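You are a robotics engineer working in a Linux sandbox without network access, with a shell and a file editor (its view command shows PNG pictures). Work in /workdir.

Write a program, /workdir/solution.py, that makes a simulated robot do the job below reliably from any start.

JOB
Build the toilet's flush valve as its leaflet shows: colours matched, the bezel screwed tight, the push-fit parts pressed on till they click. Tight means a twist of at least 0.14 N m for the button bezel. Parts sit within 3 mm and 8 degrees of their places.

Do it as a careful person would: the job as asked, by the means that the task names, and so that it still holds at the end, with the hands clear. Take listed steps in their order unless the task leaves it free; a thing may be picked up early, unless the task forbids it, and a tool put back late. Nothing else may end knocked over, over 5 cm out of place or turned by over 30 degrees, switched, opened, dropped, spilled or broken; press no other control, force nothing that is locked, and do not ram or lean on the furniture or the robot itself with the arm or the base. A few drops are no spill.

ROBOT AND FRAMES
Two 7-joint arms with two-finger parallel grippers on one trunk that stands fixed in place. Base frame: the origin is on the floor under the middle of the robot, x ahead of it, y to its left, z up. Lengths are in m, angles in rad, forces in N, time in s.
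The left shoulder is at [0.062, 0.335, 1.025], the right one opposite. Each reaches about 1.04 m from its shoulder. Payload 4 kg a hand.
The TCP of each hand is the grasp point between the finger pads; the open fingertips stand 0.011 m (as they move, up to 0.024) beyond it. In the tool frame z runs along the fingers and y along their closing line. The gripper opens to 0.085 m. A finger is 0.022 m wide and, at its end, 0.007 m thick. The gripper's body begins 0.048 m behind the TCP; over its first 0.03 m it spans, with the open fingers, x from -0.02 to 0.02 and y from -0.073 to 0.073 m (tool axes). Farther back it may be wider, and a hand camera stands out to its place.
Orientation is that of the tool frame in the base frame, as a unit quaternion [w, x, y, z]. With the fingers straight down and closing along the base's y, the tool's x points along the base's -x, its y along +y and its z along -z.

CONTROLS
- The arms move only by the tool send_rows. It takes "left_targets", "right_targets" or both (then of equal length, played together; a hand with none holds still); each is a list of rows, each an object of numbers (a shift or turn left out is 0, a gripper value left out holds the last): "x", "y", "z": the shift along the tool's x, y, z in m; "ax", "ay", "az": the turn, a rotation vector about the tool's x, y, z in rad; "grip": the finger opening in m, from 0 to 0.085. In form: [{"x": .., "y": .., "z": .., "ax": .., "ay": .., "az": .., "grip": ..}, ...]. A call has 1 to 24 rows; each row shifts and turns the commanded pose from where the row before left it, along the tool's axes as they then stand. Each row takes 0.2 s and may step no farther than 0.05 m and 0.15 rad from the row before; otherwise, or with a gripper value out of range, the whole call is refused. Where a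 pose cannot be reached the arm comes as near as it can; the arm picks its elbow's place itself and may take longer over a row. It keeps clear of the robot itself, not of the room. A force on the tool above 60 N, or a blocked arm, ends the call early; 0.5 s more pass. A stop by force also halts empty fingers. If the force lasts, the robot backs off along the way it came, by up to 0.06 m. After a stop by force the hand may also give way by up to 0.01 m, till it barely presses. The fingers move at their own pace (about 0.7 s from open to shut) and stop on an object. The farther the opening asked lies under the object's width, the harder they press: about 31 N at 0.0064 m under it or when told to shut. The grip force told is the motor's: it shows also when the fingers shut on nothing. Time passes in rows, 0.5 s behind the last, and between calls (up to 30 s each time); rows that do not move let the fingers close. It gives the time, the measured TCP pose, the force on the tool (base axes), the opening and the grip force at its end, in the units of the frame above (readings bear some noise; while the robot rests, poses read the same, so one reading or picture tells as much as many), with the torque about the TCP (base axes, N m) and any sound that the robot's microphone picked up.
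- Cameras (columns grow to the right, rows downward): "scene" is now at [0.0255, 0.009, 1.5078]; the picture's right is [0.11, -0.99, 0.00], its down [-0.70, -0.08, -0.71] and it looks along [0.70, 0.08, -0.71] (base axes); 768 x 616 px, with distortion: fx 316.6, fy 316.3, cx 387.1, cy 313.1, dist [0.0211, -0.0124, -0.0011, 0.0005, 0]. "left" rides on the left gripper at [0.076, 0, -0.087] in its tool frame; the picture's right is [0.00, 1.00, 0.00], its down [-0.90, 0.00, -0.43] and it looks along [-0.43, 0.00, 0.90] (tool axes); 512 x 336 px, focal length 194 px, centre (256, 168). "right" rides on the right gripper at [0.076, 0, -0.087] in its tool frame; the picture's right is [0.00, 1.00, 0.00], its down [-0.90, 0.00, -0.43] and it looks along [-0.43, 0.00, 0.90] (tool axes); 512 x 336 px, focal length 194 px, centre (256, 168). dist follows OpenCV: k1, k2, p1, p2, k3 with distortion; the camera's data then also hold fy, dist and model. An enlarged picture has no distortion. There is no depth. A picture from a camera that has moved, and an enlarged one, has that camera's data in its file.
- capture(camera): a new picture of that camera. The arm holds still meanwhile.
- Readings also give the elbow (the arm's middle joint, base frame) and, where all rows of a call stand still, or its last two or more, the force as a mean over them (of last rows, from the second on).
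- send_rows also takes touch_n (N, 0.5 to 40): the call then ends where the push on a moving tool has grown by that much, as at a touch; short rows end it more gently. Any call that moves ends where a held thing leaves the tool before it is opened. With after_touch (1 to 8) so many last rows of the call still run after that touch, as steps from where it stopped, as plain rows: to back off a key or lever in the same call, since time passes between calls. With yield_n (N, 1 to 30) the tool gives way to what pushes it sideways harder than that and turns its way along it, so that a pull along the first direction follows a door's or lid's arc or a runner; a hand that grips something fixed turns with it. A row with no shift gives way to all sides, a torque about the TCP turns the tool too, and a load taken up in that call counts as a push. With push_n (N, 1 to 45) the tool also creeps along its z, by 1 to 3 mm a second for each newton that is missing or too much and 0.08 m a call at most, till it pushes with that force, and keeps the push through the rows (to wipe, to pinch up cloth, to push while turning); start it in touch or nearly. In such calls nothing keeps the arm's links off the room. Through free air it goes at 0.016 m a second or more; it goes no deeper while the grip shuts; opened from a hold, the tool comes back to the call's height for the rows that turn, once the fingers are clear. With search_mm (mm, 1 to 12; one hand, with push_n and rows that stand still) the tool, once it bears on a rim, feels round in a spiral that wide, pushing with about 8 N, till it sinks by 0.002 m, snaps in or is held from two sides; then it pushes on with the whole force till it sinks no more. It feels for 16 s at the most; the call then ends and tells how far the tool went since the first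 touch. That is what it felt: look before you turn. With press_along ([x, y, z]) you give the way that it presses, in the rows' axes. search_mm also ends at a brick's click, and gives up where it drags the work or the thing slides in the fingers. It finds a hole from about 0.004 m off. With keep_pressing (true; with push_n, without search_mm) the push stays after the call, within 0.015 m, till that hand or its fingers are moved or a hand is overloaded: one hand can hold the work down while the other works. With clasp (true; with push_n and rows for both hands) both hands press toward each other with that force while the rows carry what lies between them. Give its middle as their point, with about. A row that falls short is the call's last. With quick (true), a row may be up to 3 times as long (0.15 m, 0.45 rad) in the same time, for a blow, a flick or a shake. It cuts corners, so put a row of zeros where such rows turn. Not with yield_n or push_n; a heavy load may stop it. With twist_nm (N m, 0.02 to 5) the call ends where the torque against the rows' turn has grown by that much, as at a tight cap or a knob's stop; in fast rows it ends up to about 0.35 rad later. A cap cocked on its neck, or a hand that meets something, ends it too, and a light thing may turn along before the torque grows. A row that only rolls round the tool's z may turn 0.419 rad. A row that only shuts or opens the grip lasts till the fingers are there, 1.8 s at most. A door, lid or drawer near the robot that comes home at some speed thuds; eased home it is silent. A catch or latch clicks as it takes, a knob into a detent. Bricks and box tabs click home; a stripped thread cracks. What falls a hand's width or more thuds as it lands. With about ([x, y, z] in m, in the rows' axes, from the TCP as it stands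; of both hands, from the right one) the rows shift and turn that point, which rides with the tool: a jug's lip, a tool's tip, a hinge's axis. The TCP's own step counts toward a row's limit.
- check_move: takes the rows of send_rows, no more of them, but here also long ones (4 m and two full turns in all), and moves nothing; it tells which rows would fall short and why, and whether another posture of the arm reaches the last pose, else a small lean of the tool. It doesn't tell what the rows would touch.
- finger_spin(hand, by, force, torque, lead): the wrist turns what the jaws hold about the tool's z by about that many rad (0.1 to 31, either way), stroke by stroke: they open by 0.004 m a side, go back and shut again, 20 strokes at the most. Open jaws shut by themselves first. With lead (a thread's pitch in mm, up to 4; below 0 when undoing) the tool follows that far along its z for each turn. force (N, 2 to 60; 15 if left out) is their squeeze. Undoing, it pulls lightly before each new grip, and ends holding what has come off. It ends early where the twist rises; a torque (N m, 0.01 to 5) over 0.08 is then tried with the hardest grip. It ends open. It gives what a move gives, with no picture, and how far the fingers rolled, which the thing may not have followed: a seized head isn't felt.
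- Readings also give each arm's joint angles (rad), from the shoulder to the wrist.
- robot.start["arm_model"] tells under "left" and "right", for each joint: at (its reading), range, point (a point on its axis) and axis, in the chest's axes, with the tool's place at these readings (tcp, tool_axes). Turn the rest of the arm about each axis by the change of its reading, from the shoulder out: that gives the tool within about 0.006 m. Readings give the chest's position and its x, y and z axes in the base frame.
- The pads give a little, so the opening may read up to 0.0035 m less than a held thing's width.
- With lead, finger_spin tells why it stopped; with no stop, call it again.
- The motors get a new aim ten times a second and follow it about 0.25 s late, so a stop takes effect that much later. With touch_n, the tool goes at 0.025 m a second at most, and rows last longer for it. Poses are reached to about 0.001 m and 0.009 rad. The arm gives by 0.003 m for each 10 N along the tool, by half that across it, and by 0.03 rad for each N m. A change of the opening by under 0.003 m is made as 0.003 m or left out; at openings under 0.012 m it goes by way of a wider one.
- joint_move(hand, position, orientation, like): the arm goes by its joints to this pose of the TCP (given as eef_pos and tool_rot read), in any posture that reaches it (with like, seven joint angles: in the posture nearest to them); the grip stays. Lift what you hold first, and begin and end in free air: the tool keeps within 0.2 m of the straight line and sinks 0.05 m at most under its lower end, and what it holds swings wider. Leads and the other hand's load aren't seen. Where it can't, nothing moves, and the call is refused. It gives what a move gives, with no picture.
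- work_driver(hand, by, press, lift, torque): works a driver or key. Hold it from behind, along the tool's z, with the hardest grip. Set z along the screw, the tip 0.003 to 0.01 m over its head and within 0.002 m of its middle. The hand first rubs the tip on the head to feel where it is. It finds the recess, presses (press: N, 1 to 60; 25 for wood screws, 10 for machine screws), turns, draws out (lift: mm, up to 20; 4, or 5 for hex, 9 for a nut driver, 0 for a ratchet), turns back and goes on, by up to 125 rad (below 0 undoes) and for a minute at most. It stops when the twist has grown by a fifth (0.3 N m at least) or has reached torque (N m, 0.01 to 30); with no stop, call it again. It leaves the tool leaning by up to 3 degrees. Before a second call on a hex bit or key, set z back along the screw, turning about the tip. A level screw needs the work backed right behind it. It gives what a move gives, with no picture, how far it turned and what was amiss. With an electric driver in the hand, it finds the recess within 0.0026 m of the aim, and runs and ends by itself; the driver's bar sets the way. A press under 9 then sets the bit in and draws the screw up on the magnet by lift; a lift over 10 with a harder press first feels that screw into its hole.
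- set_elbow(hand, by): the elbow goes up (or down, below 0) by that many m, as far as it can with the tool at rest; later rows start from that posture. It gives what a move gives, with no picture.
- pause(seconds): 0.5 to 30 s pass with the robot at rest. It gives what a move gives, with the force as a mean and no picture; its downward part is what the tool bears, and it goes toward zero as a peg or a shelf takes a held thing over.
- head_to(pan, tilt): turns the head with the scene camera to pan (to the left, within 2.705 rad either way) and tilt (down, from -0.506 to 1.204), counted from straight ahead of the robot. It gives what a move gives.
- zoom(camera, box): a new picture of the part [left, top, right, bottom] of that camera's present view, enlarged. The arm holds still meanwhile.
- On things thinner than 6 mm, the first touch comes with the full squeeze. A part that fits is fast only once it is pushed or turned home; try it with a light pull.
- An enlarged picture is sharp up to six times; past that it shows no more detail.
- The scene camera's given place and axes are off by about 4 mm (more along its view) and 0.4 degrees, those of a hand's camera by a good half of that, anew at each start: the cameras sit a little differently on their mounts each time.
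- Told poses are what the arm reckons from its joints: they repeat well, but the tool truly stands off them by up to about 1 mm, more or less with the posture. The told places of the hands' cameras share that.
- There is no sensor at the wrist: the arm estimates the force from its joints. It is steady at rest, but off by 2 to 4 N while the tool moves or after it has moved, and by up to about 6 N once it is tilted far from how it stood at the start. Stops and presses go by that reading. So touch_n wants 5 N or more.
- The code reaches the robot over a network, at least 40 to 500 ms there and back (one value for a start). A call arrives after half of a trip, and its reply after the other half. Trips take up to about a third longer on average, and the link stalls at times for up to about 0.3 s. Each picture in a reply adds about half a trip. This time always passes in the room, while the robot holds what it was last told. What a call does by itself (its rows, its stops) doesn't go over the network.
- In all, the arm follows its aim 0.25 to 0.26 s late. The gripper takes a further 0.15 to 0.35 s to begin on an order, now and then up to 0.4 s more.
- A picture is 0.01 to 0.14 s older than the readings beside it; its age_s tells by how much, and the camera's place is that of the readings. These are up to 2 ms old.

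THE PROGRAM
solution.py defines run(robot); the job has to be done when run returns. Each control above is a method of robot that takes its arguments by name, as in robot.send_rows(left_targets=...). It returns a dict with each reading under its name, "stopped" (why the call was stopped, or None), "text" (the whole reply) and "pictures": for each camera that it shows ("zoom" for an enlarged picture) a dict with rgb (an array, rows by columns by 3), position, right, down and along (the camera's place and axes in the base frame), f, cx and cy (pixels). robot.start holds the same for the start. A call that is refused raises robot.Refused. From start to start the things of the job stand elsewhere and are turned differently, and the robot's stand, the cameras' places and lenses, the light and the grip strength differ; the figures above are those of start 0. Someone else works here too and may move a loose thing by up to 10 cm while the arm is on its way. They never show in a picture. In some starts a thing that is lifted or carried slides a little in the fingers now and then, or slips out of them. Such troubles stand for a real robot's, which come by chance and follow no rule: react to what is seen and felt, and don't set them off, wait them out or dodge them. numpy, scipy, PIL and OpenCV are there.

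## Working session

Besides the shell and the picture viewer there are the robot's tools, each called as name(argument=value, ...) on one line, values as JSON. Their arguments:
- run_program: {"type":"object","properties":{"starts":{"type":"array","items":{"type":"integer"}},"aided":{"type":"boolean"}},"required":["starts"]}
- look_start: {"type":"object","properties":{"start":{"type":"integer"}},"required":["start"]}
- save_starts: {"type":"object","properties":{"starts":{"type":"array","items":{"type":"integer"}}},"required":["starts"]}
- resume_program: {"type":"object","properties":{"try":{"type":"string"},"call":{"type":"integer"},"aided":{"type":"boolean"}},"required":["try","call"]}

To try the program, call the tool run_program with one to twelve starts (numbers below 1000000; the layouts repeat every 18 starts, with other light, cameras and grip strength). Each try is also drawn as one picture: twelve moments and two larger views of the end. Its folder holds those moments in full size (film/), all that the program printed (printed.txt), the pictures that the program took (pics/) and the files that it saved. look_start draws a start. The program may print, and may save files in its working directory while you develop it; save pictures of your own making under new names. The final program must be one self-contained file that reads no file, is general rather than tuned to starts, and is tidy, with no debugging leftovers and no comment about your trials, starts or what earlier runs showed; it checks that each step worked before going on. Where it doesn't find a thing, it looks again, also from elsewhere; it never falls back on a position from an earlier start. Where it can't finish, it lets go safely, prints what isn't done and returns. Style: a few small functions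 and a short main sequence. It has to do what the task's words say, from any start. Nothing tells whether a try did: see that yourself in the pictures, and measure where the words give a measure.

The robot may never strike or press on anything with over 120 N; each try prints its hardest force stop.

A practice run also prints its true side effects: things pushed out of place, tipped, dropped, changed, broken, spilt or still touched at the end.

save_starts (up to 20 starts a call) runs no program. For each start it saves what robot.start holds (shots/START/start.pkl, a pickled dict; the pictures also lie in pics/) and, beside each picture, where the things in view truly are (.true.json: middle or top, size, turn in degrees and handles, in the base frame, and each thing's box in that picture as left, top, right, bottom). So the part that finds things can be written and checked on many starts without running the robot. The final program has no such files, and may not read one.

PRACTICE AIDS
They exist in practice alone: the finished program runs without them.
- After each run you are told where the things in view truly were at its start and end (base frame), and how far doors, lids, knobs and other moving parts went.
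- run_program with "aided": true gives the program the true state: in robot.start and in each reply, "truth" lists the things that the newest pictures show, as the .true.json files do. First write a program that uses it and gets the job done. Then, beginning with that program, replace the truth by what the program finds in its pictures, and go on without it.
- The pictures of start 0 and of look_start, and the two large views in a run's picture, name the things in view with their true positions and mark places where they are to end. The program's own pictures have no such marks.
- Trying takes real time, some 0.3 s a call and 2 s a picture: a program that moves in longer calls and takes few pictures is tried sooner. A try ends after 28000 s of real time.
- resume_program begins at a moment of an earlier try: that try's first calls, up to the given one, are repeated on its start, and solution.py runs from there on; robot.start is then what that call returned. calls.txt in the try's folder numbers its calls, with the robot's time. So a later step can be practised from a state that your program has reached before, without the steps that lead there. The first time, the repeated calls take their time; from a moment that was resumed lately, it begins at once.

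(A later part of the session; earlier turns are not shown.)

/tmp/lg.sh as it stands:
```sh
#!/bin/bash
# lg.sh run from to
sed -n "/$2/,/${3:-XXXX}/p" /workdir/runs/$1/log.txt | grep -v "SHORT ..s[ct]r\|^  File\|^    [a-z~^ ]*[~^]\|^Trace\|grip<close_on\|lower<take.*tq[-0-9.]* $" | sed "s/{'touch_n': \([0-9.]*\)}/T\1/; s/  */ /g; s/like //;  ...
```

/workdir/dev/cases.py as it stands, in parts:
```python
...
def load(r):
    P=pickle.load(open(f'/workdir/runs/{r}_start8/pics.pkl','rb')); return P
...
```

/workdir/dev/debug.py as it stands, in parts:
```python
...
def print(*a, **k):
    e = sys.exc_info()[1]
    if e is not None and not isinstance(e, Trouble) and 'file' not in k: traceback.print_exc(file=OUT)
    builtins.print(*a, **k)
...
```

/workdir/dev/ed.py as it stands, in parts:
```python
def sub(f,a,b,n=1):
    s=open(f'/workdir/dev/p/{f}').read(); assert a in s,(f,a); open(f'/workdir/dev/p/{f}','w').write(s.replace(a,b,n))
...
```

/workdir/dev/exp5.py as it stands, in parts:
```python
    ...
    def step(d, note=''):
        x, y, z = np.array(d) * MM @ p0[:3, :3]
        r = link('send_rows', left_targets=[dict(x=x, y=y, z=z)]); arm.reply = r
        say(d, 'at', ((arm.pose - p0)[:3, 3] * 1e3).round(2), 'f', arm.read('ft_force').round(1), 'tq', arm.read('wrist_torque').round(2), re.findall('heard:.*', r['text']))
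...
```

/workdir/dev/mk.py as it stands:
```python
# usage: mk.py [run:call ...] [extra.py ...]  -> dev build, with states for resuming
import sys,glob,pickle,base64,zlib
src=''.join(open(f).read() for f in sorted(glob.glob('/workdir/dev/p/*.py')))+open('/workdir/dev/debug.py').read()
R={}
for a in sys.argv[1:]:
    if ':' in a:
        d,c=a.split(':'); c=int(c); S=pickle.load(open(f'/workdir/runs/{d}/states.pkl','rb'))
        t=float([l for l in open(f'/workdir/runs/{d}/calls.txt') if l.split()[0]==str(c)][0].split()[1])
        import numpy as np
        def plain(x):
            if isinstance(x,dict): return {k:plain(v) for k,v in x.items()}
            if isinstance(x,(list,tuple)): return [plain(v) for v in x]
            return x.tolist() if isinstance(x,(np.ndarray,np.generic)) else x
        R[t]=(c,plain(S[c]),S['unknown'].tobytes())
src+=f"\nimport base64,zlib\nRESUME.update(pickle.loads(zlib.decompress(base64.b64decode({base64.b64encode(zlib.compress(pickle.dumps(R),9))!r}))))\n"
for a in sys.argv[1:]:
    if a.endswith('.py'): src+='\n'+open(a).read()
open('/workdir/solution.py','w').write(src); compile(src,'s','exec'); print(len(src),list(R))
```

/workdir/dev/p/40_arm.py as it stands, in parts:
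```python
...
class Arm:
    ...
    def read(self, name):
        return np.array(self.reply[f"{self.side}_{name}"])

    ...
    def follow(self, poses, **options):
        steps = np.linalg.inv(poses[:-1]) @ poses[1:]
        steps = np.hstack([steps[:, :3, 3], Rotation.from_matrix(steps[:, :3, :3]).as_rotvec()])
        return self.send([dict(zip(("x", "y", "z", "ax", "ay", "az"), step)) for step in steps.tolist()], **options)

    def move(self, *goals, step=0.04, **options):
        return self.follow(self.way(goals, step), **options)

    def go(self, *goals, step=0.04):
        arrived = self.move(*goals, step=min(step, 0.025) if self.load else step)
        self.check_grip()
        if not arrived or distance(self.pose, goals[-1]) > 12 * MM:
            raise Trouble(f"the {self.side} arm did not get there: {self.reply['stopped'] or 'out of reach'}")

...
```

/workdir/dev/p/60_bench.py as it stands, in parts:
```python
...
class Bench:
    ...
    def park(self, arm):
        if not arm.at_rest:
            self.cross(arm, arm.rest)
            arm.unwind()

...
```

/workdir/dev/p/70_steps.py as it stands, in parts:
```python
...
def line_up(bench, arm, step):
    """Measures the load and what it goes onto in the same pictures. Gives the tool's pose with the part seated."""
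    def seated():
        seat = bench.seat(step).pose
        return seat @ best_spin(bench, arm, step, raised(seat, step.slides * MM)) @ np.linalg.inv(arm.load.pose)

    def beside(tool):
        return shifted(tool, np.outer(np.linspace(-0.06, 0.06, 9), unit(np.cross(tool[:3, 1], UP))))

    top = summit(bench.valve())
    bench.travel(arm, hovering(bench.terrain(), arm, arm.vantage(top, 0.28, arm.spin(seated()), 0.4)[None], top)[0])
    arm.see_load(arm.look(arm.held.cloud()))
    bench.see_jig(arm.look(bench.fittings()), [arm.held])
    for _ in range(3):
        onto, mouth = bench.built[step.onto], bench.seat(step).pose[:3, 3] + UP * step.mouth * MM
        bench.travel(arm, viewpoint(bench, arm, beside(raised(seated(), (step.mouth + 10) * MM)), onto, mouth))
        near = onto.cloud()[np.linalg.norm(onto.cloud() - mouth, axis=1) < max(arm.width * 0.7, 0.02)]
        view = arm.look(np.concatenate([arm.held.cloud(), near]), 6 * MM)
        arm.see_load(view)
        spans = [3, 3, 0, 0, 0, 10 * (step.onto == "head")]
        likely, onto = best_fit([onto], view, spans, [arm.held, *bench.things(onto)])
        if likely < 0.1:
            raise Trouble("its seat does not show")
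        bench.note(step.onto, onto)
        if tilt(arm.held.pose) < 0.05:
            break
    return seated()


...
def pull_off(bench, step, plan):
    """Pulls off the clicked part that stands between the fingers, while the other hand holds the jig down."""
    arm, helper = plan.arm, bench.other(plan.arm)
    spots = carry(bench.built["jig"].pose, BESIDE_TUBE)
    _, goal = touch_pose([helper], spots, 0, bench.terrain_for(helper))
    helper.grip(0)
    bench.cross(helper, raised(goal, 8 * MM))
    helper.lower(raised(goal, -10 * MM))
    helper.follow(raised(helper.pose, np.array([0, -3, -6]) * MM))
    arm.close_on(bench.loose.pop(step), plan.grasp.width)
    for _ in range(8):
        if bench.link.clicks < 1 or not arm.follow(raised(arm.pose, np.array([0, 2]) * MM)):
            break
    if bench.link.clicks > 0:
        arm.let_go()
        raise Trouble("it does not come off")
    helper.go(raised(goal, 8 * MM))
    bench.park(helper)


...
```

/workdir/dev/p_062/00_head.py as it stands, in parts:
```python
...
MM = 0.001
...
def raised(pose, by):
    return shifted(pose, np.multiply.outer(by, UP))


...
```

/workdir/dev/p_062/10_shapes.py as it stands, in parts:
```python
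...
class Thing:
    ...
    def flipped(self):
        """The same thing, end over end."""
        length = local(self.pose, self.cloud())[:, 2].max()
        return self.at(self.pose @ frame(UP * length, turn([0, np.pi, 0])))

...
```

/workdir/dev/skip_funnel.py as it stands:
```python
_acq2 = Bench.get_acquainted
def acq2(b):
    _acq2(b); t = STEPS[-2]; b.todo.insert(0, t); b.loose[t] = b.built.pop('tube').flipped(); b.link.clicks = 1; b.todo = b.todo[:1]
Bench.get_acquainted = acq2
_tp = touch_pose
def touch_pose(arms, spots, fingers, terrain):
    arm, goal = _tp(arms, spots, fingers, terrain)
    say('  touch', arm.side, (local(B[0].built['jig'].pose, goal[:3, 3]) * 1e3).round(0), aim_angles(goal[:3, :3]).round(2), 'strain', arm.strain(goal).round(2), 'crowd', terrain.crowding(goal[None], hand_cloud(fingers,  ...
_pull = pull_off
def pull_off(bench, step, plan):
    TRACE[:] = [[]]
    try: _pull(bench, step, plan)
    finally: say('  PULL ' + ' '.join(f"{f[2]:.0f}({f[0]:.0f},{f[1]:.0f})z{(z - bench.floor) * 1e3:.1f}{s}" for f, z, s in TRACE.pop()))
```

View /workdir/runs/073_start17070/film.png

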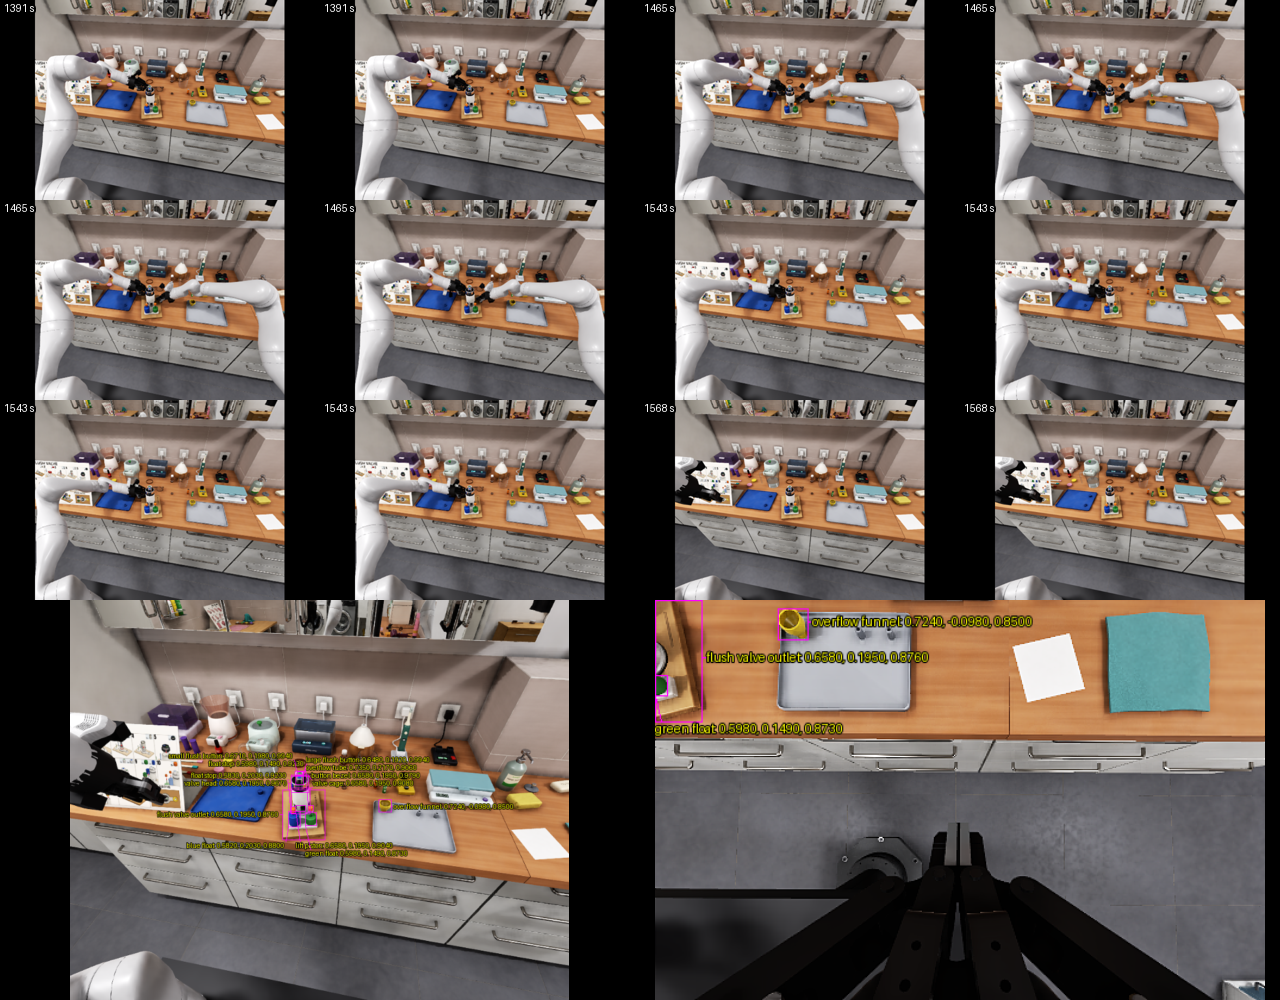

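```bash
cd /workdir; cat > /tmp/e3.py <<'EOF'
exec(open('/workdir/dev/ed.py').read())
S = '70_steps.py'
sub(S, '''    helper.go(raised(goal, 8 * MM))
    bench.park(helper)
''', '''    helper.move(raised(goal, 0.02))
    bench.park(helper)
''')
EOF
python /tmp/e3.py; sed -n '/^_tp = touch_pose/,$p' dev/skip_funnel.py >> dev/debug.py; sed -i '/^_tp = touch_pose/,$d' dev/skip_funnel.py; python dev/mk.py 066_start17070:817
```

```text
124032 [1403.3]
```

resume_program(try="066_start17070", call=817, aided=true)

```text
start 17070: the program ran to its end; ended at 1817 s after 221 calls; force stops 0; side effects: none; picture: runs/074_start17070/film.png
truly, at the start (base frame, m): flush valve outlet middle [0.658, 0.196, 0.876], turned 16.0 degrees; seal washer middle [0.636, 0.383, 0.843], turned -90.0 degrees; lift piston middle [0.718, 0.471, 0.873], turned -20.0 degrees; blue float middle [0.698, -0.189, 0.854], turned 163.0 degrees; blue push rod middle [0.594, -0.132, 0.852], turned 132.0 degrees; green float middle [0.695, -0.033, 0.843], turned -99.0 degrees; green push rod middle [0.696, -0.314, 0.852], turned 92.0 degrees; valve cage middle [0.738, 0.553, 0.882], turned -90.0 degrees; valve head middle [0.636, 0.553, 0.849], turned -90.0 degrees; button bezel middle [0.636, 0.468, 0.841], turned -90.0 degrees; overflow tube middle [0.721, 0.356, 0.846], turned 92.0 degrees; overflow funnel middle [0.724, -0.098, 0.85], turned -90.0 degrees; float stop middle [0.67, -0.084, 0.838], turned 95.0 degrees; float stop middle [0.596, -0.035, 0.834], turned 88.0 degrees; large flush button middle [0.667, -0.277, 0.842], turned -127.0 degrees; small flush button middle [0.578, -0.2, 0.842], turned -78.0 degrees
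truly, at the end (base frame, m): flush valve outlet middle [0.658, 0.195, 0.876], turned 16.0 degrees; lift piston middle [0.658, 0.195, 0.904], turned -24.0 degrees; blue float middle [0.583, 0.202, 0.88], turned -108.0 degrees; green float middle [0.598, 0.149, 0.873], turned -114.0 degrees; valve cage middle [0.658, 0.195, 0.908], turned -96.0 degrees; valve head middle [0.658, 0.195, 0.967], turned 12.0 degrees; button bezel middle [0.658, 0.195, 0.979], turned -100.0 degrees; overflow tube middle [0.735, 0.217, 0.906], turned 106.0 degrees; overflow funnel middle [0.735, 0.217, 0.959], turned 54.0 degrees; float stop middle [0.583, 0.203, 0.923], turned 106.0 degrees; float stop middle [0.598, 0.149, 0.923], turned 55.0 degrees; large flush button middle [0.648, 0.194, 0.994], turned -31.0 degrees; small flush button middle [0.671, 0.198, 0.994], turned -22.0 degrees
truly, parts that move: top centre bench drawer slides from 0 (shut) to 380 (open) mm: 0 at the start, 0 to 0 on the way, 0 at the end
The valve is built.
MB 316 cpu 63 pics 29 last funnel
```

```bash
cd /workdir; /tmp/lg.sh 074_start17070 "== funnel" XXXX 260
```

```text
== funnel call 821 cpu 0
 plan 0.6 left aim[-0.87 0.6 -0. ] flaw 0.0 w0.042 
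 pic0 look_over funnel 0.90 moved [ 0.1 0.2 -0. ] err[-0.5 0.4 -0.4] tilt 0.0/0
 plan 0.6 left aim[-0.87 0.6 -0. ] flaw 0.0 w0.042 
 pic1 look_over funnel 0.87 moved [ 0.1 -0.2 0. ] err[-0.4 0.3 -0.4] tilt 0.0/0
 pic2 see_load funnel 0.84 moved [ 0.1 -0.3 0. ] err[-0.6 0.5 -0.6] tilt 13.6/14
 pic3 see_jig jig 0.61 moved [0.4 0. 0. ] err[-0.7 0.7 0. ] tilt 0.0/0 yaw 15.8/16.0
 pic4 see_load funnel 0.83 moved [ 0. -0. 0.] err[-0. 0.5 -0.3] tilt 0.3/0
 pic4 line_up tube 0.68 moved [-0.2 0.1 0. ] err[-0.9 0.6 -0.9] tilt 0.0/180
 slide_on seated z162.7 aim[0.1 0.6 0.01] mouth 10
 [848] t1459 lower<slide_on T10 z160.7 w41.5 f[-1.3 -1.2 0.4] 
 in: True off [ 0. 0.4 -2. ]
 [859] PRESS press_in_grip 4(-2,-1)z0.0 7(-3,-1)z0.0 10(-3,0)z-0.1 12(-4,-1)z-0.2 16(-3,-0)z-0.4 18(-2,-2)z-1.9 20(-1,-1)z-2.9 20(-2,-1)z-5.5 18(-3,0)z-8.5 19(-1,-2)z-11.6 1(-2,-1)z-11.8
 pic5 see_jig jig 0.63 moved [-0.1 -0.4 0. ] err[-1. 0.4 0. ] tilt 0.0/0 yaw 16.3/16.0
 pic6 see_seated funnel 0.74 moved [ 0. 0.4 -0.5] err[-0.2 1.2 1.1] tilt 0.2/0
 rise -0.5
 touch left [ 81. -0. 182.] [-0. 0.4 0. ] strain 0.0 crowd [0.]
 [870] t1485 lower<press_on_top T6.0 z175.0 w33.3 f[-1.4 -1. 4. ] 
 [882] PRESS press_on_top 7(-3,-1)z-0.2 10(-2,-1)z-0.3 13(-3,-0)z-0.4 15(-3,-1)z-0.5 18(-2,-1)z-0.5 21(-3,-1)z-0.6 24(-5,-1)z-0.5 26(-5,0)z-0.6 28(-3,0)z-0.6 32(-2,-0)z-0.7 35(-3,0)z-0.9 5(0,0)z-0.3
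 [883] t1499 press_on_top<do z186.2 w29.5 f[-0.1 -0.6 -1. ] stopped in row 1 (left hand): the held thing left the tool
 pic7 see_jig jig 0.52 moved [-0.1 0.1 0. ] err[-1.1 0.3 0. ] tilt 0.0/0 yaw 14.7/16.0
 pic8 see_seated funnel 0.77 moved [-0.3 1.5 -1.8] err[-0.1 0.1 -0.2] tilt 0.1/0
 rise -1.8
 plan 0.3 left aim[0.26 0.45 0. ] flaw 0.0 w0.042 
 pic9 look_over funnel 0.76 moved [-0.1 1.6 -0. ] err[0.1 0.2 1.6] tilt 0.0/0
 plan 0.3 left aim[ 0.26 0.45 -0. ] flaw 0.0 w0.042 
 pic10 look_over funnel 0.64 moved [ 0.1 0.3 -0. ] err[0.2 0.5 1.6] tilt 0.0/0
 [903] t1531 lower<set_down T6.0 z50.3 w42.0 f[-1.7 -2.2 4.2] 
== tube call 905 cpu 16
 plan 2.8 left aim[ 1.83 -1.04 0. ] flaw 0.0 w0.028 RELAY
 pic11 look_over tube 0.76 moved [ 0.5 1. -0.4] err[-0.2 -0.4 -1.3] tilt 179.9/180
 plan 2.8 left aim[ 1.83 -1.04 0. ] flaw 0.0 w0.028 RELAY
 pic12 look_over tube 0.51 moved [-0. -1.2 0.8] err[-0.3 -1.6 -0.5] tilt 179.9/180
 touch right [ 48. -60. 43.] [1.22 0.9 0. ] strain 0.0 crowd [0.5]
 SHORT ['pull_off', 'pull_off'] right [0. 0.3 5.9] 0.02 [ 0.152 1.145 -0.616 1.091 -0.38 0.415 1.269] 
 SHORT ['pull_off', 'pull_off'] left [0.7 0.2 9.9] 0.0 [-0.29 1.026 -0.073 1.119 -1.058 1.258 -1.08 ] heard: pop
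 SHORT ['pull_off', 'pull_off'] right [-0.9 -0.2 -6.7] 0.03 [ 0.171 1.108 -0.581 1.079 -0.375 0.454 1.223] 
 PULL 3(-2,2)z339.6 2(-1,3)z50.7 2(-0,2)z39.6 7(-2,1)z39.5 0(0,-0)z77.3 -2(0,-0)z77.3 -7(1,-0)z77.4 -12(-1,1)z78.1 -1(-4,2)z90.0POP 1(-1,1)z56.1 4(1,1)z339.8
 [932] t1608 lower<set_down T6.0 z34.3 w28.0 f[-2.2 -1.1 4.1] 
 plan 0.5 left aim[-1.57 0.07 0. ] flaw 0.0 w0.028 RELAY
 pic13 look_over tube 0.44 moved [-0.1 -1.3 3.8] err[-0.6 -1.4 3.9] tilt 92.6/90
 plan 0.7 left aim[-1.57 0.12 0. ] flaw 0.0 w0.028 RELAY
 pic14 look_over tube 0.35 moved [ 0.5 -1.1 2.1] err[-0.1 -2.6 6. ] tilt 95.2/90
 [950] t1654 lower<set_down T6.0 z42.8 w28.0 f[-0.4 -1.5 1.5] TOUCH row 8
 plan 5.8 left aim[ 3.14 -0.52 -0. ] flaw 0.0 w0.028 
 pic15 look_over tube 0.75 moved [-4.1 1.5 -1. ] err[-0.6 0.4 -0.9] tilt 90.4/90
 plan 6.8 left aim[ 3.14 -0.53 -0. ] flaw 0.0 w0.028 
 pic16 look_over tube 0.71 moved [ 0.4 -0.4 0.4] err[-0.2 0. -0.5] tilt 90.2/90
 pic17 see_load tube 0.82 moved [-0.7 0.5 0.3] err[-1.3 0.5 -0.4] tilt 53.2/53
 pic18 see_jig jig 0.55 moved [0.3 0.1 0. ] err[-0.9 0.7 0. ] tilt 0.0/0 yaw 16.2/16.0
 pic19 see_load tube 0.79 moved [ 0.3 0.3 -0. ] err[-0.3 1. -0. ] tilt 0.4/0
 pic19 line_up jig 0.65 moved [ 0.4 -0.4 0. ] err[-0.5 0.2 0. ] tilt 0.0/0 yaw 16.2/16.0
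 slide_on seated z109.1 aim[-1.29 1.04 0. ] mouth 16
 [982] t1723 lower<slide_on T10 z110.3 w28.0 f[-2.7 0.7 4.4] 
 in: True off [ 0. -0.1 1.2]
 [986] PRESS press_in_grip 9(-4,2)z-0.1 12(-4,2)z-0.2 16(-4,0)z-1.4SNAP 5(-4,1)z-1.4
 pic20 see_jig jig 0.53 moved [-0.4 0.5 -0. ] err[-0.9 0.6 0. ] tilt 0.0/0 yaw 15.4/16.0
 pic21 see_seated tube 0.71 moved [-0. 0.6 -0. ] err[-0.8 0.4 -1. ] tilt 0.1/0
 rise -0.0
== funnel call 993 cpu 53
 plan 0.3 left aim[0.87 0.3 0. ] flaw 0.0 w0.042 
 pic22 look_over funnel 0.84 moved [-0.4 0.9 0. ] err[-0.7 0.8 -0.4] tilt 0.0/0
 plan 0.3 left aim[-0.87 0.3 0. ] flaw 0.0 w0.042 
 pic23 look_over funnel 0.78 moved [-0.4 0.2 0. ] err[-1.1 1. -0.4] tilt 0.0/0
 pic24 see_load funnel 0.83 moved [-0.2 0.4 0. ] err[-1. 0.6 -0.5] tilt 5.9/6
 pic25 see_jig jig 0.60 moved [ 0. 0.1 -0. ] err[-0.9 0.8 0. ] tilt 0.0/0 yaw 15.7/16.0
 pic26 see_load funnel 0.81 moved [ 0.4 0.1 -0.1] err[-0.3 0.3 -0.8] tilt 0.3/0
 pic26 line_up tube 0.69 moved [ 0.1 -0.1 -0. ] err[-0.8 0.4 -0.9] tilt 0.0/0
 slide_on seated z156.5 aim[-0.08 0.3 0. ] mouth 10
 [1020] t1791 lower<slide_on T10 z155.8 w40.8 f[-1.8 -0.5 1.6] 
 in: True off [-0.2 -0.2 -0.7]
 [1027] PRESS press_in_grip 6(-2,-0)z-0.1 9(-3,0)z-0.2 12(-3,-0)z-0.4 14(-4,-0)z-0.5 17(-2,0)z-0.8 19(-4,2)z-1.9SNAP 2(-1,0)z-1.7
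 pic27 see_jig jig 0.61 moved [-0.1 0. 0. ] err[-0.9 0.6 0. ] tilt 0.0/0 yaw 14.6/16.0
 pic28 see_seated funnel 0.77 moved [-0.1 1.5 -1.8] err[-0.6 0.2 -0.2] tilt 0.2/0
 rise -1.8
```

```bash
cd /workdir; cat > /tmp/e4.py <<'EOF'
exec(open('/workdir/dev/ed.py').read())
S = '70_steps.py'
sub(S, 'helper.follow(raised(helper.pose, np.array([0, -3, -6]) * MM))', 'helper.follow(raised(helper.pose, np.arange(5) * -3 * MM))')
sub(S, 'helper.move(raised(goal, 0.02))', 'helper.move(raised(goal, 0.03), step=0.01)')
sub(S, '''    for _ in range(3):
        for arm in bench.arms:
            bench.park(arm)
        plan = take''', '''    for _ in range(4):
        for arm in bench.arms:
            bench.park(arm)
        plan = take''')
EOF
python /tmp/e4.py
python - <<'EOF'
import glob,json
for s in range(18):
    T={}
    for f in glob.glob(f'/workdir/shots/{s}/pics/*.true.json'):
        d=json.load(open(f)); d=d if isinstance(d,list) else d.get('things',d)
        for t in d: T[t['name']]=t
    j=T.get('flush valve outlet',{})
    print(s,[round(x,2) for x in j.get('centre',[])[:2]],j.get('yaw'),[(n,t['tilt'],t['yaw'],[round(x,2) for x in t['centre'][:2]]) for n,t in T.items() if t.get('tilt',0)>20 and n.split()[0] in ('seal','lift','blue','green','valve','button','overflow','float','large','small')])
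EOF
```

```text
0 [0.67, 0.15] 28.0 [('green push rod', 118, 146.0, [0.65, -0.32]), ('valve cage', 90, 140.0, [0.71, 0.52])]
1 [0.6, -0.02] 100.0 []
2 [0.57, 0.04] -18.0 []
3 [0.65, -0.06] -87.0 []
4 [0.62, 0.05] 85.0 [('valve cage', 90, -54.0, [0.64, 0.45])]
5 [0.59, -0.03] 113.0 [('blue push rod', 84, -32.0, [0.68, -0.47])]
6 [0.66, 0.2] 16.0 [('overflow tube', 90, 92.0, [0.72, 0.36])]
7 [0.59, 0.14] 179.0 []
8 [0.63, 0.13] -87.0 []
9 [0.6, 0.03] 73.0 [('valve cage', 90, 45.0, [0.69, 0.44])]
10 [0.67, 0.04] 171.0 [('valve cage', 90, 68.0, [0.69, 0.49])]
11 [0.64, 0.05] 98.0 []
12 [0.52, -0.03] -129.0 []
13 [0.66, 0.1] -174.0 []
14 [0.68, -0.08] 127.0 []
15 [0.72, 0.11] -169.0 []
16 [0.55, -0.06] -123.0 []
17 [0.7, 0.05] 99.0 [('valve cage', 90, 67.0, [0.68, 0.46])]
```

```bash
cd /workdir; cat > dev/invert_tube.py <<'EOF'
_do3 = do; ONCE = []
def do(bench, step):
    if step.part == 'tube' and not ONCE and step in bench.loose:
        ONCE.append(1); bench.loose[step] = bench.loose[step].flipped()
    _do3(bench, step)
EOF
python dev/mk.py dev/invert_tube.py
```

```text
96117 []
```

run_program(starts=[1,3,12,13,14], aided=true)

```text
start 1: the program ran to its end; ended at 1627 s after 1018 calls; force stops 0; side effects: none; picture: runs/075_start1/film.png
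truly, at the start (base frame, m): flush valve outlet middle [0.603, -0.017, 0.876], turned 100.0 degrees; seal washer middle [0.571, 0.212, 0.843], turned -93.0 degrees; lift piston middle [0.652, 0.269, 0.873], turned 178.0 degrees; blue float middle [0.669, -0.31, 0.854], turned -90.0 degrees; blue push rod middle [0.674, -0.453, 0.852], turned -166.0 degrees; green float middle [0.681, -0.185, 0.843], turned 37.0 degrees; green push rod middle [0.523, -0.268, 0.852], turned -109.0 degrees; valve cage middle [0.691, 0.386, 0.882], turned 146.0 degrees; valve head middle [0.567, 0.395, 0.849], turned 62.0 degrees; button bezel middle [0.576, 0.297, 0.841], turned -93.0 degrees; overflow tube middle [0.673, 0.206, 0.879], turned -93.0 degrees; overflow funnel middle [0.674, -0.248, 0.85], turned -90.0 degrees; float stop middle [0.561, -0.201, 0.834], turned 82.0 degrees; float stop middle [0.592, -0.288, 0.838], turned -67.0 degrees; large flush button middle [0.531, -0.386, 0.842], turned 30.0 degrees; small flush button middle [0.631, -0.353, 0.842], turned -50.0 degrees
truly, at the end (base frame, m): flush valve outlet middle [0.603, -0.017, 0.876], turned 100.0 degrees; seal washer middle [0.604, -0.017, 0.86], turned -96.0 degrees; lift piston middle [0.603, -0.017, 0.904], turned 117.0 degrees; blue float middle [0.588, -0.091, 0.88], turned -68.0 degrees; blue push rod middle [0.604, -0.028, 0.976], turned -123.0 degrees; green float middle [0.643, -0.081, 0.873], turned 37.0 degrees; green push rod middle [0.601, -0.003, 0.976], turned -99.0 degrees; valve cage middle [0.603, -0.017, 0.908], turned 142.0 degrees; valve head middle [0.603, -0.017, 0.967], turned 96.0 degrees; button bezel middle [0.603, -0.017, 0.979], turned -153.0 degrees; overflow tube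 middle [0.59, 0.062, 0.906], turned -120.0 degrees; overflow funnel middle [0.59, 0.062, 0.959], turned -30.0 degrees; float stop middle [0.643, -0.081, 0.923], turned 82.0 degrees; float stop middle [0.588, -0.09, 0.923], turned -25.0 degrees; large flush button middle [0.604, -0.028, 0.994], turned -70.0 degrees; small flush button middle [0.601, -0.003, 0.994], turned 0.0 degrees
The valve is built.
MB 495 cpu 318 pics 198 last funnel

start 3: the program ran to its end; ended at 1805 s after 1122 calls; force stops 0; side effects: none; picture: runs/075_start3/film.png
truly, at the start (base frame, m): flush valve outlet middle [0.65, -0.058, 0.876], turned -87.0 degrees; seal washer middle [0.553, 0.17, 0.843], turned -90.0 degrees; lift piston middle [0.637, 0.218, 0.873], turned 93.0 degrees; blue float middle [0.64, -0.374, 0.854], turned -19.0 degrees; blue push rod middle [0.632, -0.42, 0.852], turned 150.0 degrees; green float middle [0.609, -0.3, 0.847], turned -90.0 degrees; green push rod middle [0.526, -0.326, 0.852], turned 154.0 degrees; valve cage middle [0.654, 0.341, 0.882], turned -90.0 degrees; valve head middle [0.552, 0.34, 0.849], turned -90.0 degrees; button bezel middle [0.552, 0.255, 0.841], turned -90.0 degrees; overflow tube middle [0.631, 0.152, 0.879], turned -178.0 degrees; overflow funnel middle [0.59, -0.231, 0.846], turned 173.0 degrees; float stop middle [0.658, -0.243, 0.834], turned -137.0 degrees; float stop middle [0.545, -0.388, 0.838], turned 22.0 degrees; large flush button middle [0.614, -0.494, 0.842], turned 31.0 degrees; small flush button middle [0.701, -0.464, 0.842], turned 86.0 degrees
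truly, at the end (base frame, m): flush valve outlet middle [0.651, -0.058, 0.876], turned -88.0 degrees; seal washer middle [0.65, -0.058, 0.86], turned -89.0 degrees; lift piston middle [0.65, -0.059, 0.904], turned 122.0 degrees; blue float middle [0.675, 0.013, 0.88], turned -49.0 degrees; blue push rod middle [0.651, -0.047, 0.976], turned 112.0 degrees; green float middle [0.62, 0.011, 0.873], turned -149.0 degrees; green push rod middle [0.65, -0.072, 0.976], turned 74.0 degrees; valve cage middle [0.651, -0.058, 0.908], turned 178.0 degrees; valve head middle [0.65, -0.058, 0.967], turned -92.0 degrees; button bezel middle [0.65, -0.058, 0.979], turned 163.0 degrees; overflow tube middle [0.654, -0.138, 0.906], turned 132.0 degrees; overflow funnel middle [0.654, -0.138, 0.959], turned -163.0 degrees; float stop middle [0.62, 0.011, 0.923], turned -107.0 degrees; float stop middle [0.676, 0.013, 0.923], turned 46.0 degrees; large flush button middle [0.651, -0.047, 0.994], turned 173.0 degrees; small flush button middle [0.65, -0.072, 0.994], turned 139.0 degrees
stop of the blue float: it is not where it was seen
The valve is built.
MB 635 cpu 370 pics 223 last funnel

start 12: the program ran to its end; ended at 1659 s after 1077 calls; force stops 0; side effects: none; picture: runs/075_start12/film.png
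truly, at the start (base frame, m): flush valve outlet middle [0.515, -0.033, 0.876], turned -129.0 degrees; seal washer middle [0.478, 0.187, 0.843], turned -91.0 degrees; lift piston middle [0.566, 0.248, 0.873], turned -42.0 degrees; blue float middle [0.574, -0.386, 0.854], turned -90.0 degrees; blue push rod middle [0.524, -0.396, 0.852], turned 40.0 degrees; green float middle [0.518, -0.24, 0.843], turned 100.0 degrees; green push rod middle [0.448, -0.415, 0.852], turned -109.0 degrees; valve cage middle [0.582, 0.356, 0.882], turned -91.0 degrees; valve head middle [0.48, 0.357, 0.849], turned -91.0 degrees; button bezel middle [0.479, 0.272, 0.841], turned -91.0 degrees; overflow tube middle [0.58, 0.186, 0.879], turned -91.0 degrees; overflow funnel middle [0.463, -0.23, 0.846], turned 86.0 degrees; float stop middle [0.526, -0.353, 0.838], turned -57.0 degrees; float stop middle [0.46, -0.367, 0.838], turned -39.0 degrees; large flush button middle [0.523, -0.507, 0.842], turned 0.0 degrees; small flush button middle [0.457, -0.502, 0.842], turned 165.0 degrees
truly, at the end (base frame, m): flush valve outlet middle [0.512, -0.034, 0.876], turned -128.0 degrees; seal washer middle [0.512, -0.034, 0.86], turned -88.0 degrees; lift piston middle [0.512, -0.034, 0.904], turned -59.0 degrees; blue float middle [0.577, 0.003, 0.88], turned -147.0 degrees; blue push rod middle [0.519, -0.026, 0.976], turned 38.0 degrees; green float middle [0.533, 0.038, 0.873], turned -141.0 degrees; green push rod middle [0.504, -0.044, 0.976], turned -101.0 degrees; valve cage middle [0.512, -0.034, 0.908], turned -93.0 degrees; valve head middle [0.512, -0.034, 0.967], turned -133.0 degrees; button bezel middle [0.512, -0.034, 0.979], turned 148.0 degrees; overflow tube middle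 [0.462, -0.096, 0.906], turned -168.0 degrees; overflow funnel middle [0.462, -0.096, 0.959], turned 62.0 degrees; float stop middle [0.533, 0.038, 0.923], turned -24.0 degrees; float stop middle [0.577, 0.004, 0.923], turned -74.0 degrees; large flush button middle [0.519, -0.026, 0.994], turned 141.0 degrees; small flush button middle [0.504, -0.044, 0.994], turned 138.0 degrees
The valve is built.
MB 491 cpu 328 pics 217 last funnel

start 13: the program ran to its end; ended at 2568 s after 1440 calls; force stops 0; side effects: none; picture: runs/075_start13/film.png
truly, at the start (base frame, m): flush valve outlet middle [0.661, 0.098, 0.876], turned -174.0 degrees; seal washer middle [0.631, 0.324, 0.843], turned -87.0 degrees; lift piston middle [0.702, 0.39, 0.873], turned 102.0 degrees; blue float middle [0.667, -0.083, 0.85], turned 108.0 degrees; blue push rod middle [0.637, -0.247, 0.852], turned 159.0 degrees; green float middle [0.597, -0.086, 0.843], turned 178.0 degrees; green push rod middle [0.691, -0.295, 0.852], turned -143.0 degrees; valve cage middle [0.723, 0.5, 0.882], turned -87.0 degrees; valve head middle [0.63, 0.511, 0.849], turned -83.0 degrees; button bezel middle [0.613, 0.411, 0.841], turned -85.0 degrees; overflow tube middle [0.733, 0.33, 0.879], turned -87.0 degrees; overflow funnel middle [0.691, -0.222, 0.85], turned 176.0 degrees; float stop middle [0.595, -0.141, 0.838], turned -24.0 degrees; float stop middle [0.629, -0.205, 0.838], turned 46.0 degrees; large flush button middle [0.582, -0.283, 0.842], turned 22.0 degrees; small flush button middle [0.582, -0.183, 0.842], turned 62.0 degrees
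truly, at the end (base frame, m): flush valve outlet middle [0.64, 0.059, 0.876], turned -155.0 degrees; lift piston middle [0.64, 0.058, 0.904], turned 118.0 degrees; blue float middle [0.714, 0.064, 0.88], turned 118.0 degrees; blue push rod middle [0.649, 0.063, 0.976], turned -170.0 degrees; green float middle [0.691, 0.114, 0.873], turned -155.0 degrees; green push rod middle [0.627, 0.054, 0.976], turned -94.0 degrees; valve cage middle [0.64, 0.059, 0.908], turned -77.0 degrees; valve head middle [0.639, 0.059, 0.967], turned -157.0 degrees; button bezel middle [0.639, 0.059, 0.979], turned -90.0 degrees; overflow tube middle [0.567, 0.025, 0.906], turned -135.0 degrees; overflow funnel middle [0.567, 0.025, 0.959], turned -85.0 degrees; float stop middle [0.691, 0.114, 0.923], turned 24.0 degrees; float stop middle [0.715, 0.064, 0.923], turned -131.0 degrees; large flush button middle [0.649, 0.063, 0.994], turned 40.0 degrees; small flush button middle [0.627, 0.054, 0.994], turned 78.0 degrees
tube: it does not come off
tube: it is out of reach
tube: it does not click
The valve is built.
MB 695 cpu 529 pics 292 last funnel

start 14: the program ran to its end; ended at 1861 s after 1116 calls; force stops 0; side effects: none; picture: runs/075_start14/film.png
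truly, at the start (base frame, m): flush valve outlet middle [0.679, -0.079, 0.876], turned 127.0 degrees; seal washer middle [0.599, 0.167, 0.843], turned -96.0 degrees; lift piston middle [0.709, 0.241, 0.873], turned -96.0 degrees; blue float middle [0.716, -0.376, 0.854], turned -18.0 degrees; blue push rod middle [0.75, -0.483, 0.852], turned -33.0 degrees; green float middle [0.653, -0.321, 0.847], turned -10.0 degrees; green push rod middle [0.746, -0.423, 0.852], turned 156.0 degrees; valve cage middle [0.718, 0.326, 0.882], turned -96.0 degrees; valve head middle [0.616, 0.336, 0.849], turned -96.0 degrees; button bezel middle [0.608, 0.251, 0.841], turned -96.0 degrees; overflow tube middle [0.677, 0.146, 0.879], turned -39.0 degrees; overflow funnel middle [0.724, -0.298, 0.85], turned -90.0 degrees; float stop middle [0.71, -0.245, 0.834], turned 37.0 degrees; float stop middle [0.601, -0.246, 0.834], turned 157.0 degrees; large flush button middle [0.607, -0.473, 0.842], turned 165.0 degrees; small flush button middle [0.676, -0.505, 0.842], turned 167.0 degrees
truly, at the end (base frame, m): flush valve outlet middle [0.679, -0.079, 0.876], turned 126.0 degrees; seal washer middle [0.679, -0.079, 0.86], turned -86.0 degrees; lift piston middle [0.679, -0.079, 0.904], turned -175.0 degrees; blue float middle [0.698, -0.153, 0.88], turned 80.0 degrees; blue push rod middle [0.685, -0.089, 0.976], turned -17.0 degrees; green float middle [0.743, -0.119, 0.873], turned 129.0 degrees; green push rod middle [0.672, -0.069, 0.976], turned -171.0 degrees; valve cage middle [0.679, -0.079, 0.908], turned 177.0 degrees; valve head middle [0.679, -0.08, 0.967], turned 124.0 degrees; button bezel middle [0.679, -0.08, 0.979], turned -138.0 degrees; overflow tube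 middle [0.632, -0.015, 0.906], turned -41.0 degrees; overflow funnel middle [0.632, -0.015, 0.959], turned 95.0 degrees; float stop middle [0.698, -0.152, 0.923], turned 21.0 degrees; float stop middle [0.743, -0.119, 0.923], turned 143.0 degrees; large flush button middle [0.685, -0.089, 0.994], turned -148.0 degrees; small flush button middle [0.672, -0.069, 0.994], turned -146.0 degrees
head: it is not where it was seen
The valve is built.
MB 582 cpu 376 pics 226 last funnel
```

```bash
cd /workdir; for s in 1 3 12 14; do echo "# $s"; /tmp/lg.sh 075_start$s "== tube" XXXX 230 | grep "==\|PULL\|touch\|TROUBLE\|plan\|PRESS\|heard" | sed 's/([-0-9,]*)//g' | uniq | awk '!/plan/ || (++n%2)' | cut -c1-150; done
```

```text
# 1
== tube call 767 cpu 232
 plan 2.4 right aim[-0. 1.04 -0. ] flaw 0.0 w0.028 RELAY
 plan 2.3 right aim[-1.57 -0.52 -0. ] flaw 0.0 w0.028 
 [819] PRESS press_in_grip 12z-0.1 16z-0.2 18z-1.2SNAP 7z-1.2
== funnel call 826 cpu 260
 plan 0.1 right aim[-1.05 0.3 -0. ] flaw 0.0 w0.042 
 [862] PRESS press_in_grip 6z0.1 8z0.1 12z0.1 16z0.0 19z-0.1 22z-0.2 26z-0.3 29z-0.4 33z-0.5 3z0.0
 touch left [ 79. -6. 181.] [-0. 0.2 0. ] strain 0.0 crowd [0.]
 [885] PRESS press_on_top 9z-0.2 13z-0.3 17z-0.4 19z-0.4 23z-0.5 26z-0.9 26z-3.0 29z-3.1 33z-3.1 5z-1.7
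 plan 0.0 left aim[-0.18 0.15 -0. ] flaw 0.0 w0.042 
== tube call 908 cpu 279
 plan 2.3 right aim[ 2.61 -1.04 0. ] flaw 0.0 w0.028 RELAY
 touch left [102. -58. 45.] [-0.17 0.1 0. ] strain 0.0 crowd [1.3]
 PULL 0z341.5 -1z53.2 0z41.0 16z40.9 1z78.4 -2z78.4 -4z78.5 -1z83.8POP -2z62.4 -2z341.2
 [968] PRESS press_in_grip 8z-0.1 12z-0.2 14z-1.3SNAP 4z-1.3
== funnel call 975 cpu 307
 plan 0.0 left aim[-0.35 0.15 0. ] flaw 0.0 w0.042 
 [1007] PRESS press_in_grip 7z-0.1 11z-0.2 15z-0.3 17z-1.3SNAP 3z-1.3
# 3
== tube call 865 cpu 287
 plan 2.3 left aim[-2.09 -1.04 0. ] flaw 0.0 w0.028 RELAY
 plan 3.4 left aim[ 0.79 -0.37 -0. ] flaw 0.0 w0.028 
 [917] PRESS press_in_grip 13z-0.1 17z-0.2 19z-0.5 22z-1.5SNAP 10z-1.4
== funnel call 924 cpu 315
 plan 3.6 right aim[ 2.09 -0.6 0. ] flaw 0.0 w0.042 
 [961] PRESS press_in_grip 8z0.0 11z-0.1 16z-0.2 19z-0.3 23z-0.5 26z-1.3 24z-6.3 27z-6.3 30z-6.3 34z-6.5 6z-5.9
 touch right [ 78. 6. 181.] [0.35 0.2 0. ] strain 0.0 crowd [0.]
 [984] PRESS press_on_top 8z-0.1 11z-0.3 15z-0.3 18z-0.4 21z-0.3 22z-2.2 25z-2.4 29z-2.7 26z-7.4 30z-7.2 34z-7.4 8z-5.6
== tube call 1008 cpu 332
 plan 2.3 left aim[ 0.21 1.04 -0. ] flaw 0.0 w0.028 RELAY
 touch right [99. 44. 45.] [-0.7 -0.1 0. ] strain 0.92 crowd [5.5]
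 PULL -0z340.2 0z54.1 2z41.6 17z41.4 3z124.4 0z124.4 -5z124.5 -6z127.4POP -1z62.4 -0z341.1
 plan 3.3 left aim[ 1.57 -0.37 -0. ] flaw 0.0 w0.028 
 [1071] PRESS press_in_grip 12z-0.1 15z-0.2 18z-0.4 20z-1.8SNAP 9z-1.7
== funnel call 1078 cpu 359
 plan 0.1 right aim[0.87 0.3 0. ] flaw 0.0 w0.042 
 [1111] PRESS press_in_grip 6z-0.2 10z-0.2 13z-0.4 15z-0.4 18z-1.9SNAP 3z-1.8
# 12
== tube call 844 cpu 240
 plan 2.3 left aim[-2.27 -1.04 -0. ] flaw 0.0 w0.028 RELAY
 plan 3.3 left aim[ 0.79 -0.37 -0. ] flaw 0.0 w0.028 
 [895] PRESS press_in_grip 12z-0.1 17z-0.4 19z-1.3SNAP 8z-1.2
== funnel call 902 cpu 270
 plan 0.0 right aim[-0. 0. -0.] flaw 0.0 w0.042 
 [937] PRESS press_in_grip 5z-0.1 10z-0.2 15z-0.2 19z-0.6 24z-0.6 28z-0.8 27z-4.9 21z-11.4 -1z-11.1
 touch right [ 80. -0. 180.] [-0. -0. 0.] strain 0.0 crowd [0.]
 [956] PRESS press_on_top 5z-0.1 10z-0.2 15z-0.3 21z-0.2 25z-0.2 30z-0.2 34z-0.1 -2z0.1
 plan 0.0 right aim[ 0.72 -0. 0. ] flaw 0.0 w0.042 
== tube call 979 cpu 289
 plan 2.3 left aim[-2.77 -1.04 -0. ] flaw 0.0 w0.028 RELAY
 plan 3.1 left aim[ 0.79 -0.37 -0. ] flaw 0.0 w0.028 
 [1030] PRESS press_in_grip 11z-0.1 16z-0.2 19z-1.4SNAP 8z-1.4
== funnel call 1037 cpu 316
 plan 0.0 right aim[-2.09 -0. 0. ] flaw 0.0 w0.042 
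 [1067] PRESS press_in_grip 6z0.0 12z-0.1 16z-0.9SNAP 2z-0.9
# 14
== tube call 864 cpu 294
 plan 2.3 right aim[-0.17 1.04 -0. ] flaw 0.0 w0.028 RELAY
 plan 2.3 right aim[-1.57 -0.52 0. ] flaw 0.0 w0.028 
 [916] PRESS press_in_grip 12z-0.1 16z-0.2 17z-1.0SNAP 6z-1.0
== funnel call 923 cpu 323
 plan 0.1 right aim[0.87 0.3 0. ] flaw 0.0 w0.042 
 [959] PRESS press_in_grip 6z0.1 10z0.0 14z-0.1 18z-0.2 21z-0.3 24z-0.8 22z-3.3 22z-6.9 14z-14.1 3z-14.0
 touch right [ 80. -3. 182.] [0.52 0.3 0. ] strain 0.0 crowd [0.]
 [980] PRESS press_on_top 10z-0.2 13z-0.3 16z-0.4 19z-0.4 22z-0.5 26z-0.3 29z-0.3 32z-0.4 35z-0.4 5z0.4
 plan 0.1 right aim[0.28 0.3 0. ] flaw 0.0 w0.042 
== tube call 1004 cpu 340
 plan 2.8 left aim[-2.51 -1.19 -0. ] flaw 0.0 w0.028 RELAY
 touch right [108. -43. 45.] [-2.09 -0.1 -0. ] strain 0.76 crowd [1.1]
 PULL 3z338.5 2z53.0 3z40.6 17z40.5 4z74.5POP 1z62.8 3z337.1
 plan 3.1 left aim[-1.57 -0.52 -0. ] flaw 0.0 w0.028 
 [1064] PRESS press_in_grip 11z-0.1 14z-0.3 16z-1.5SNAP 7z-1.5
== funnel call 1071 cpu 365
 plan 0.1 right aim[-0.35 0.3 0. ] flaw 0.0 w0.042 
 [1106] PRESS press_in_grip 10z-0.1 12z-0.2 15z-0.3 18z-0.7 18z-3.6 21z-3.7 24z-4.8SNAP 6z-4.7
```

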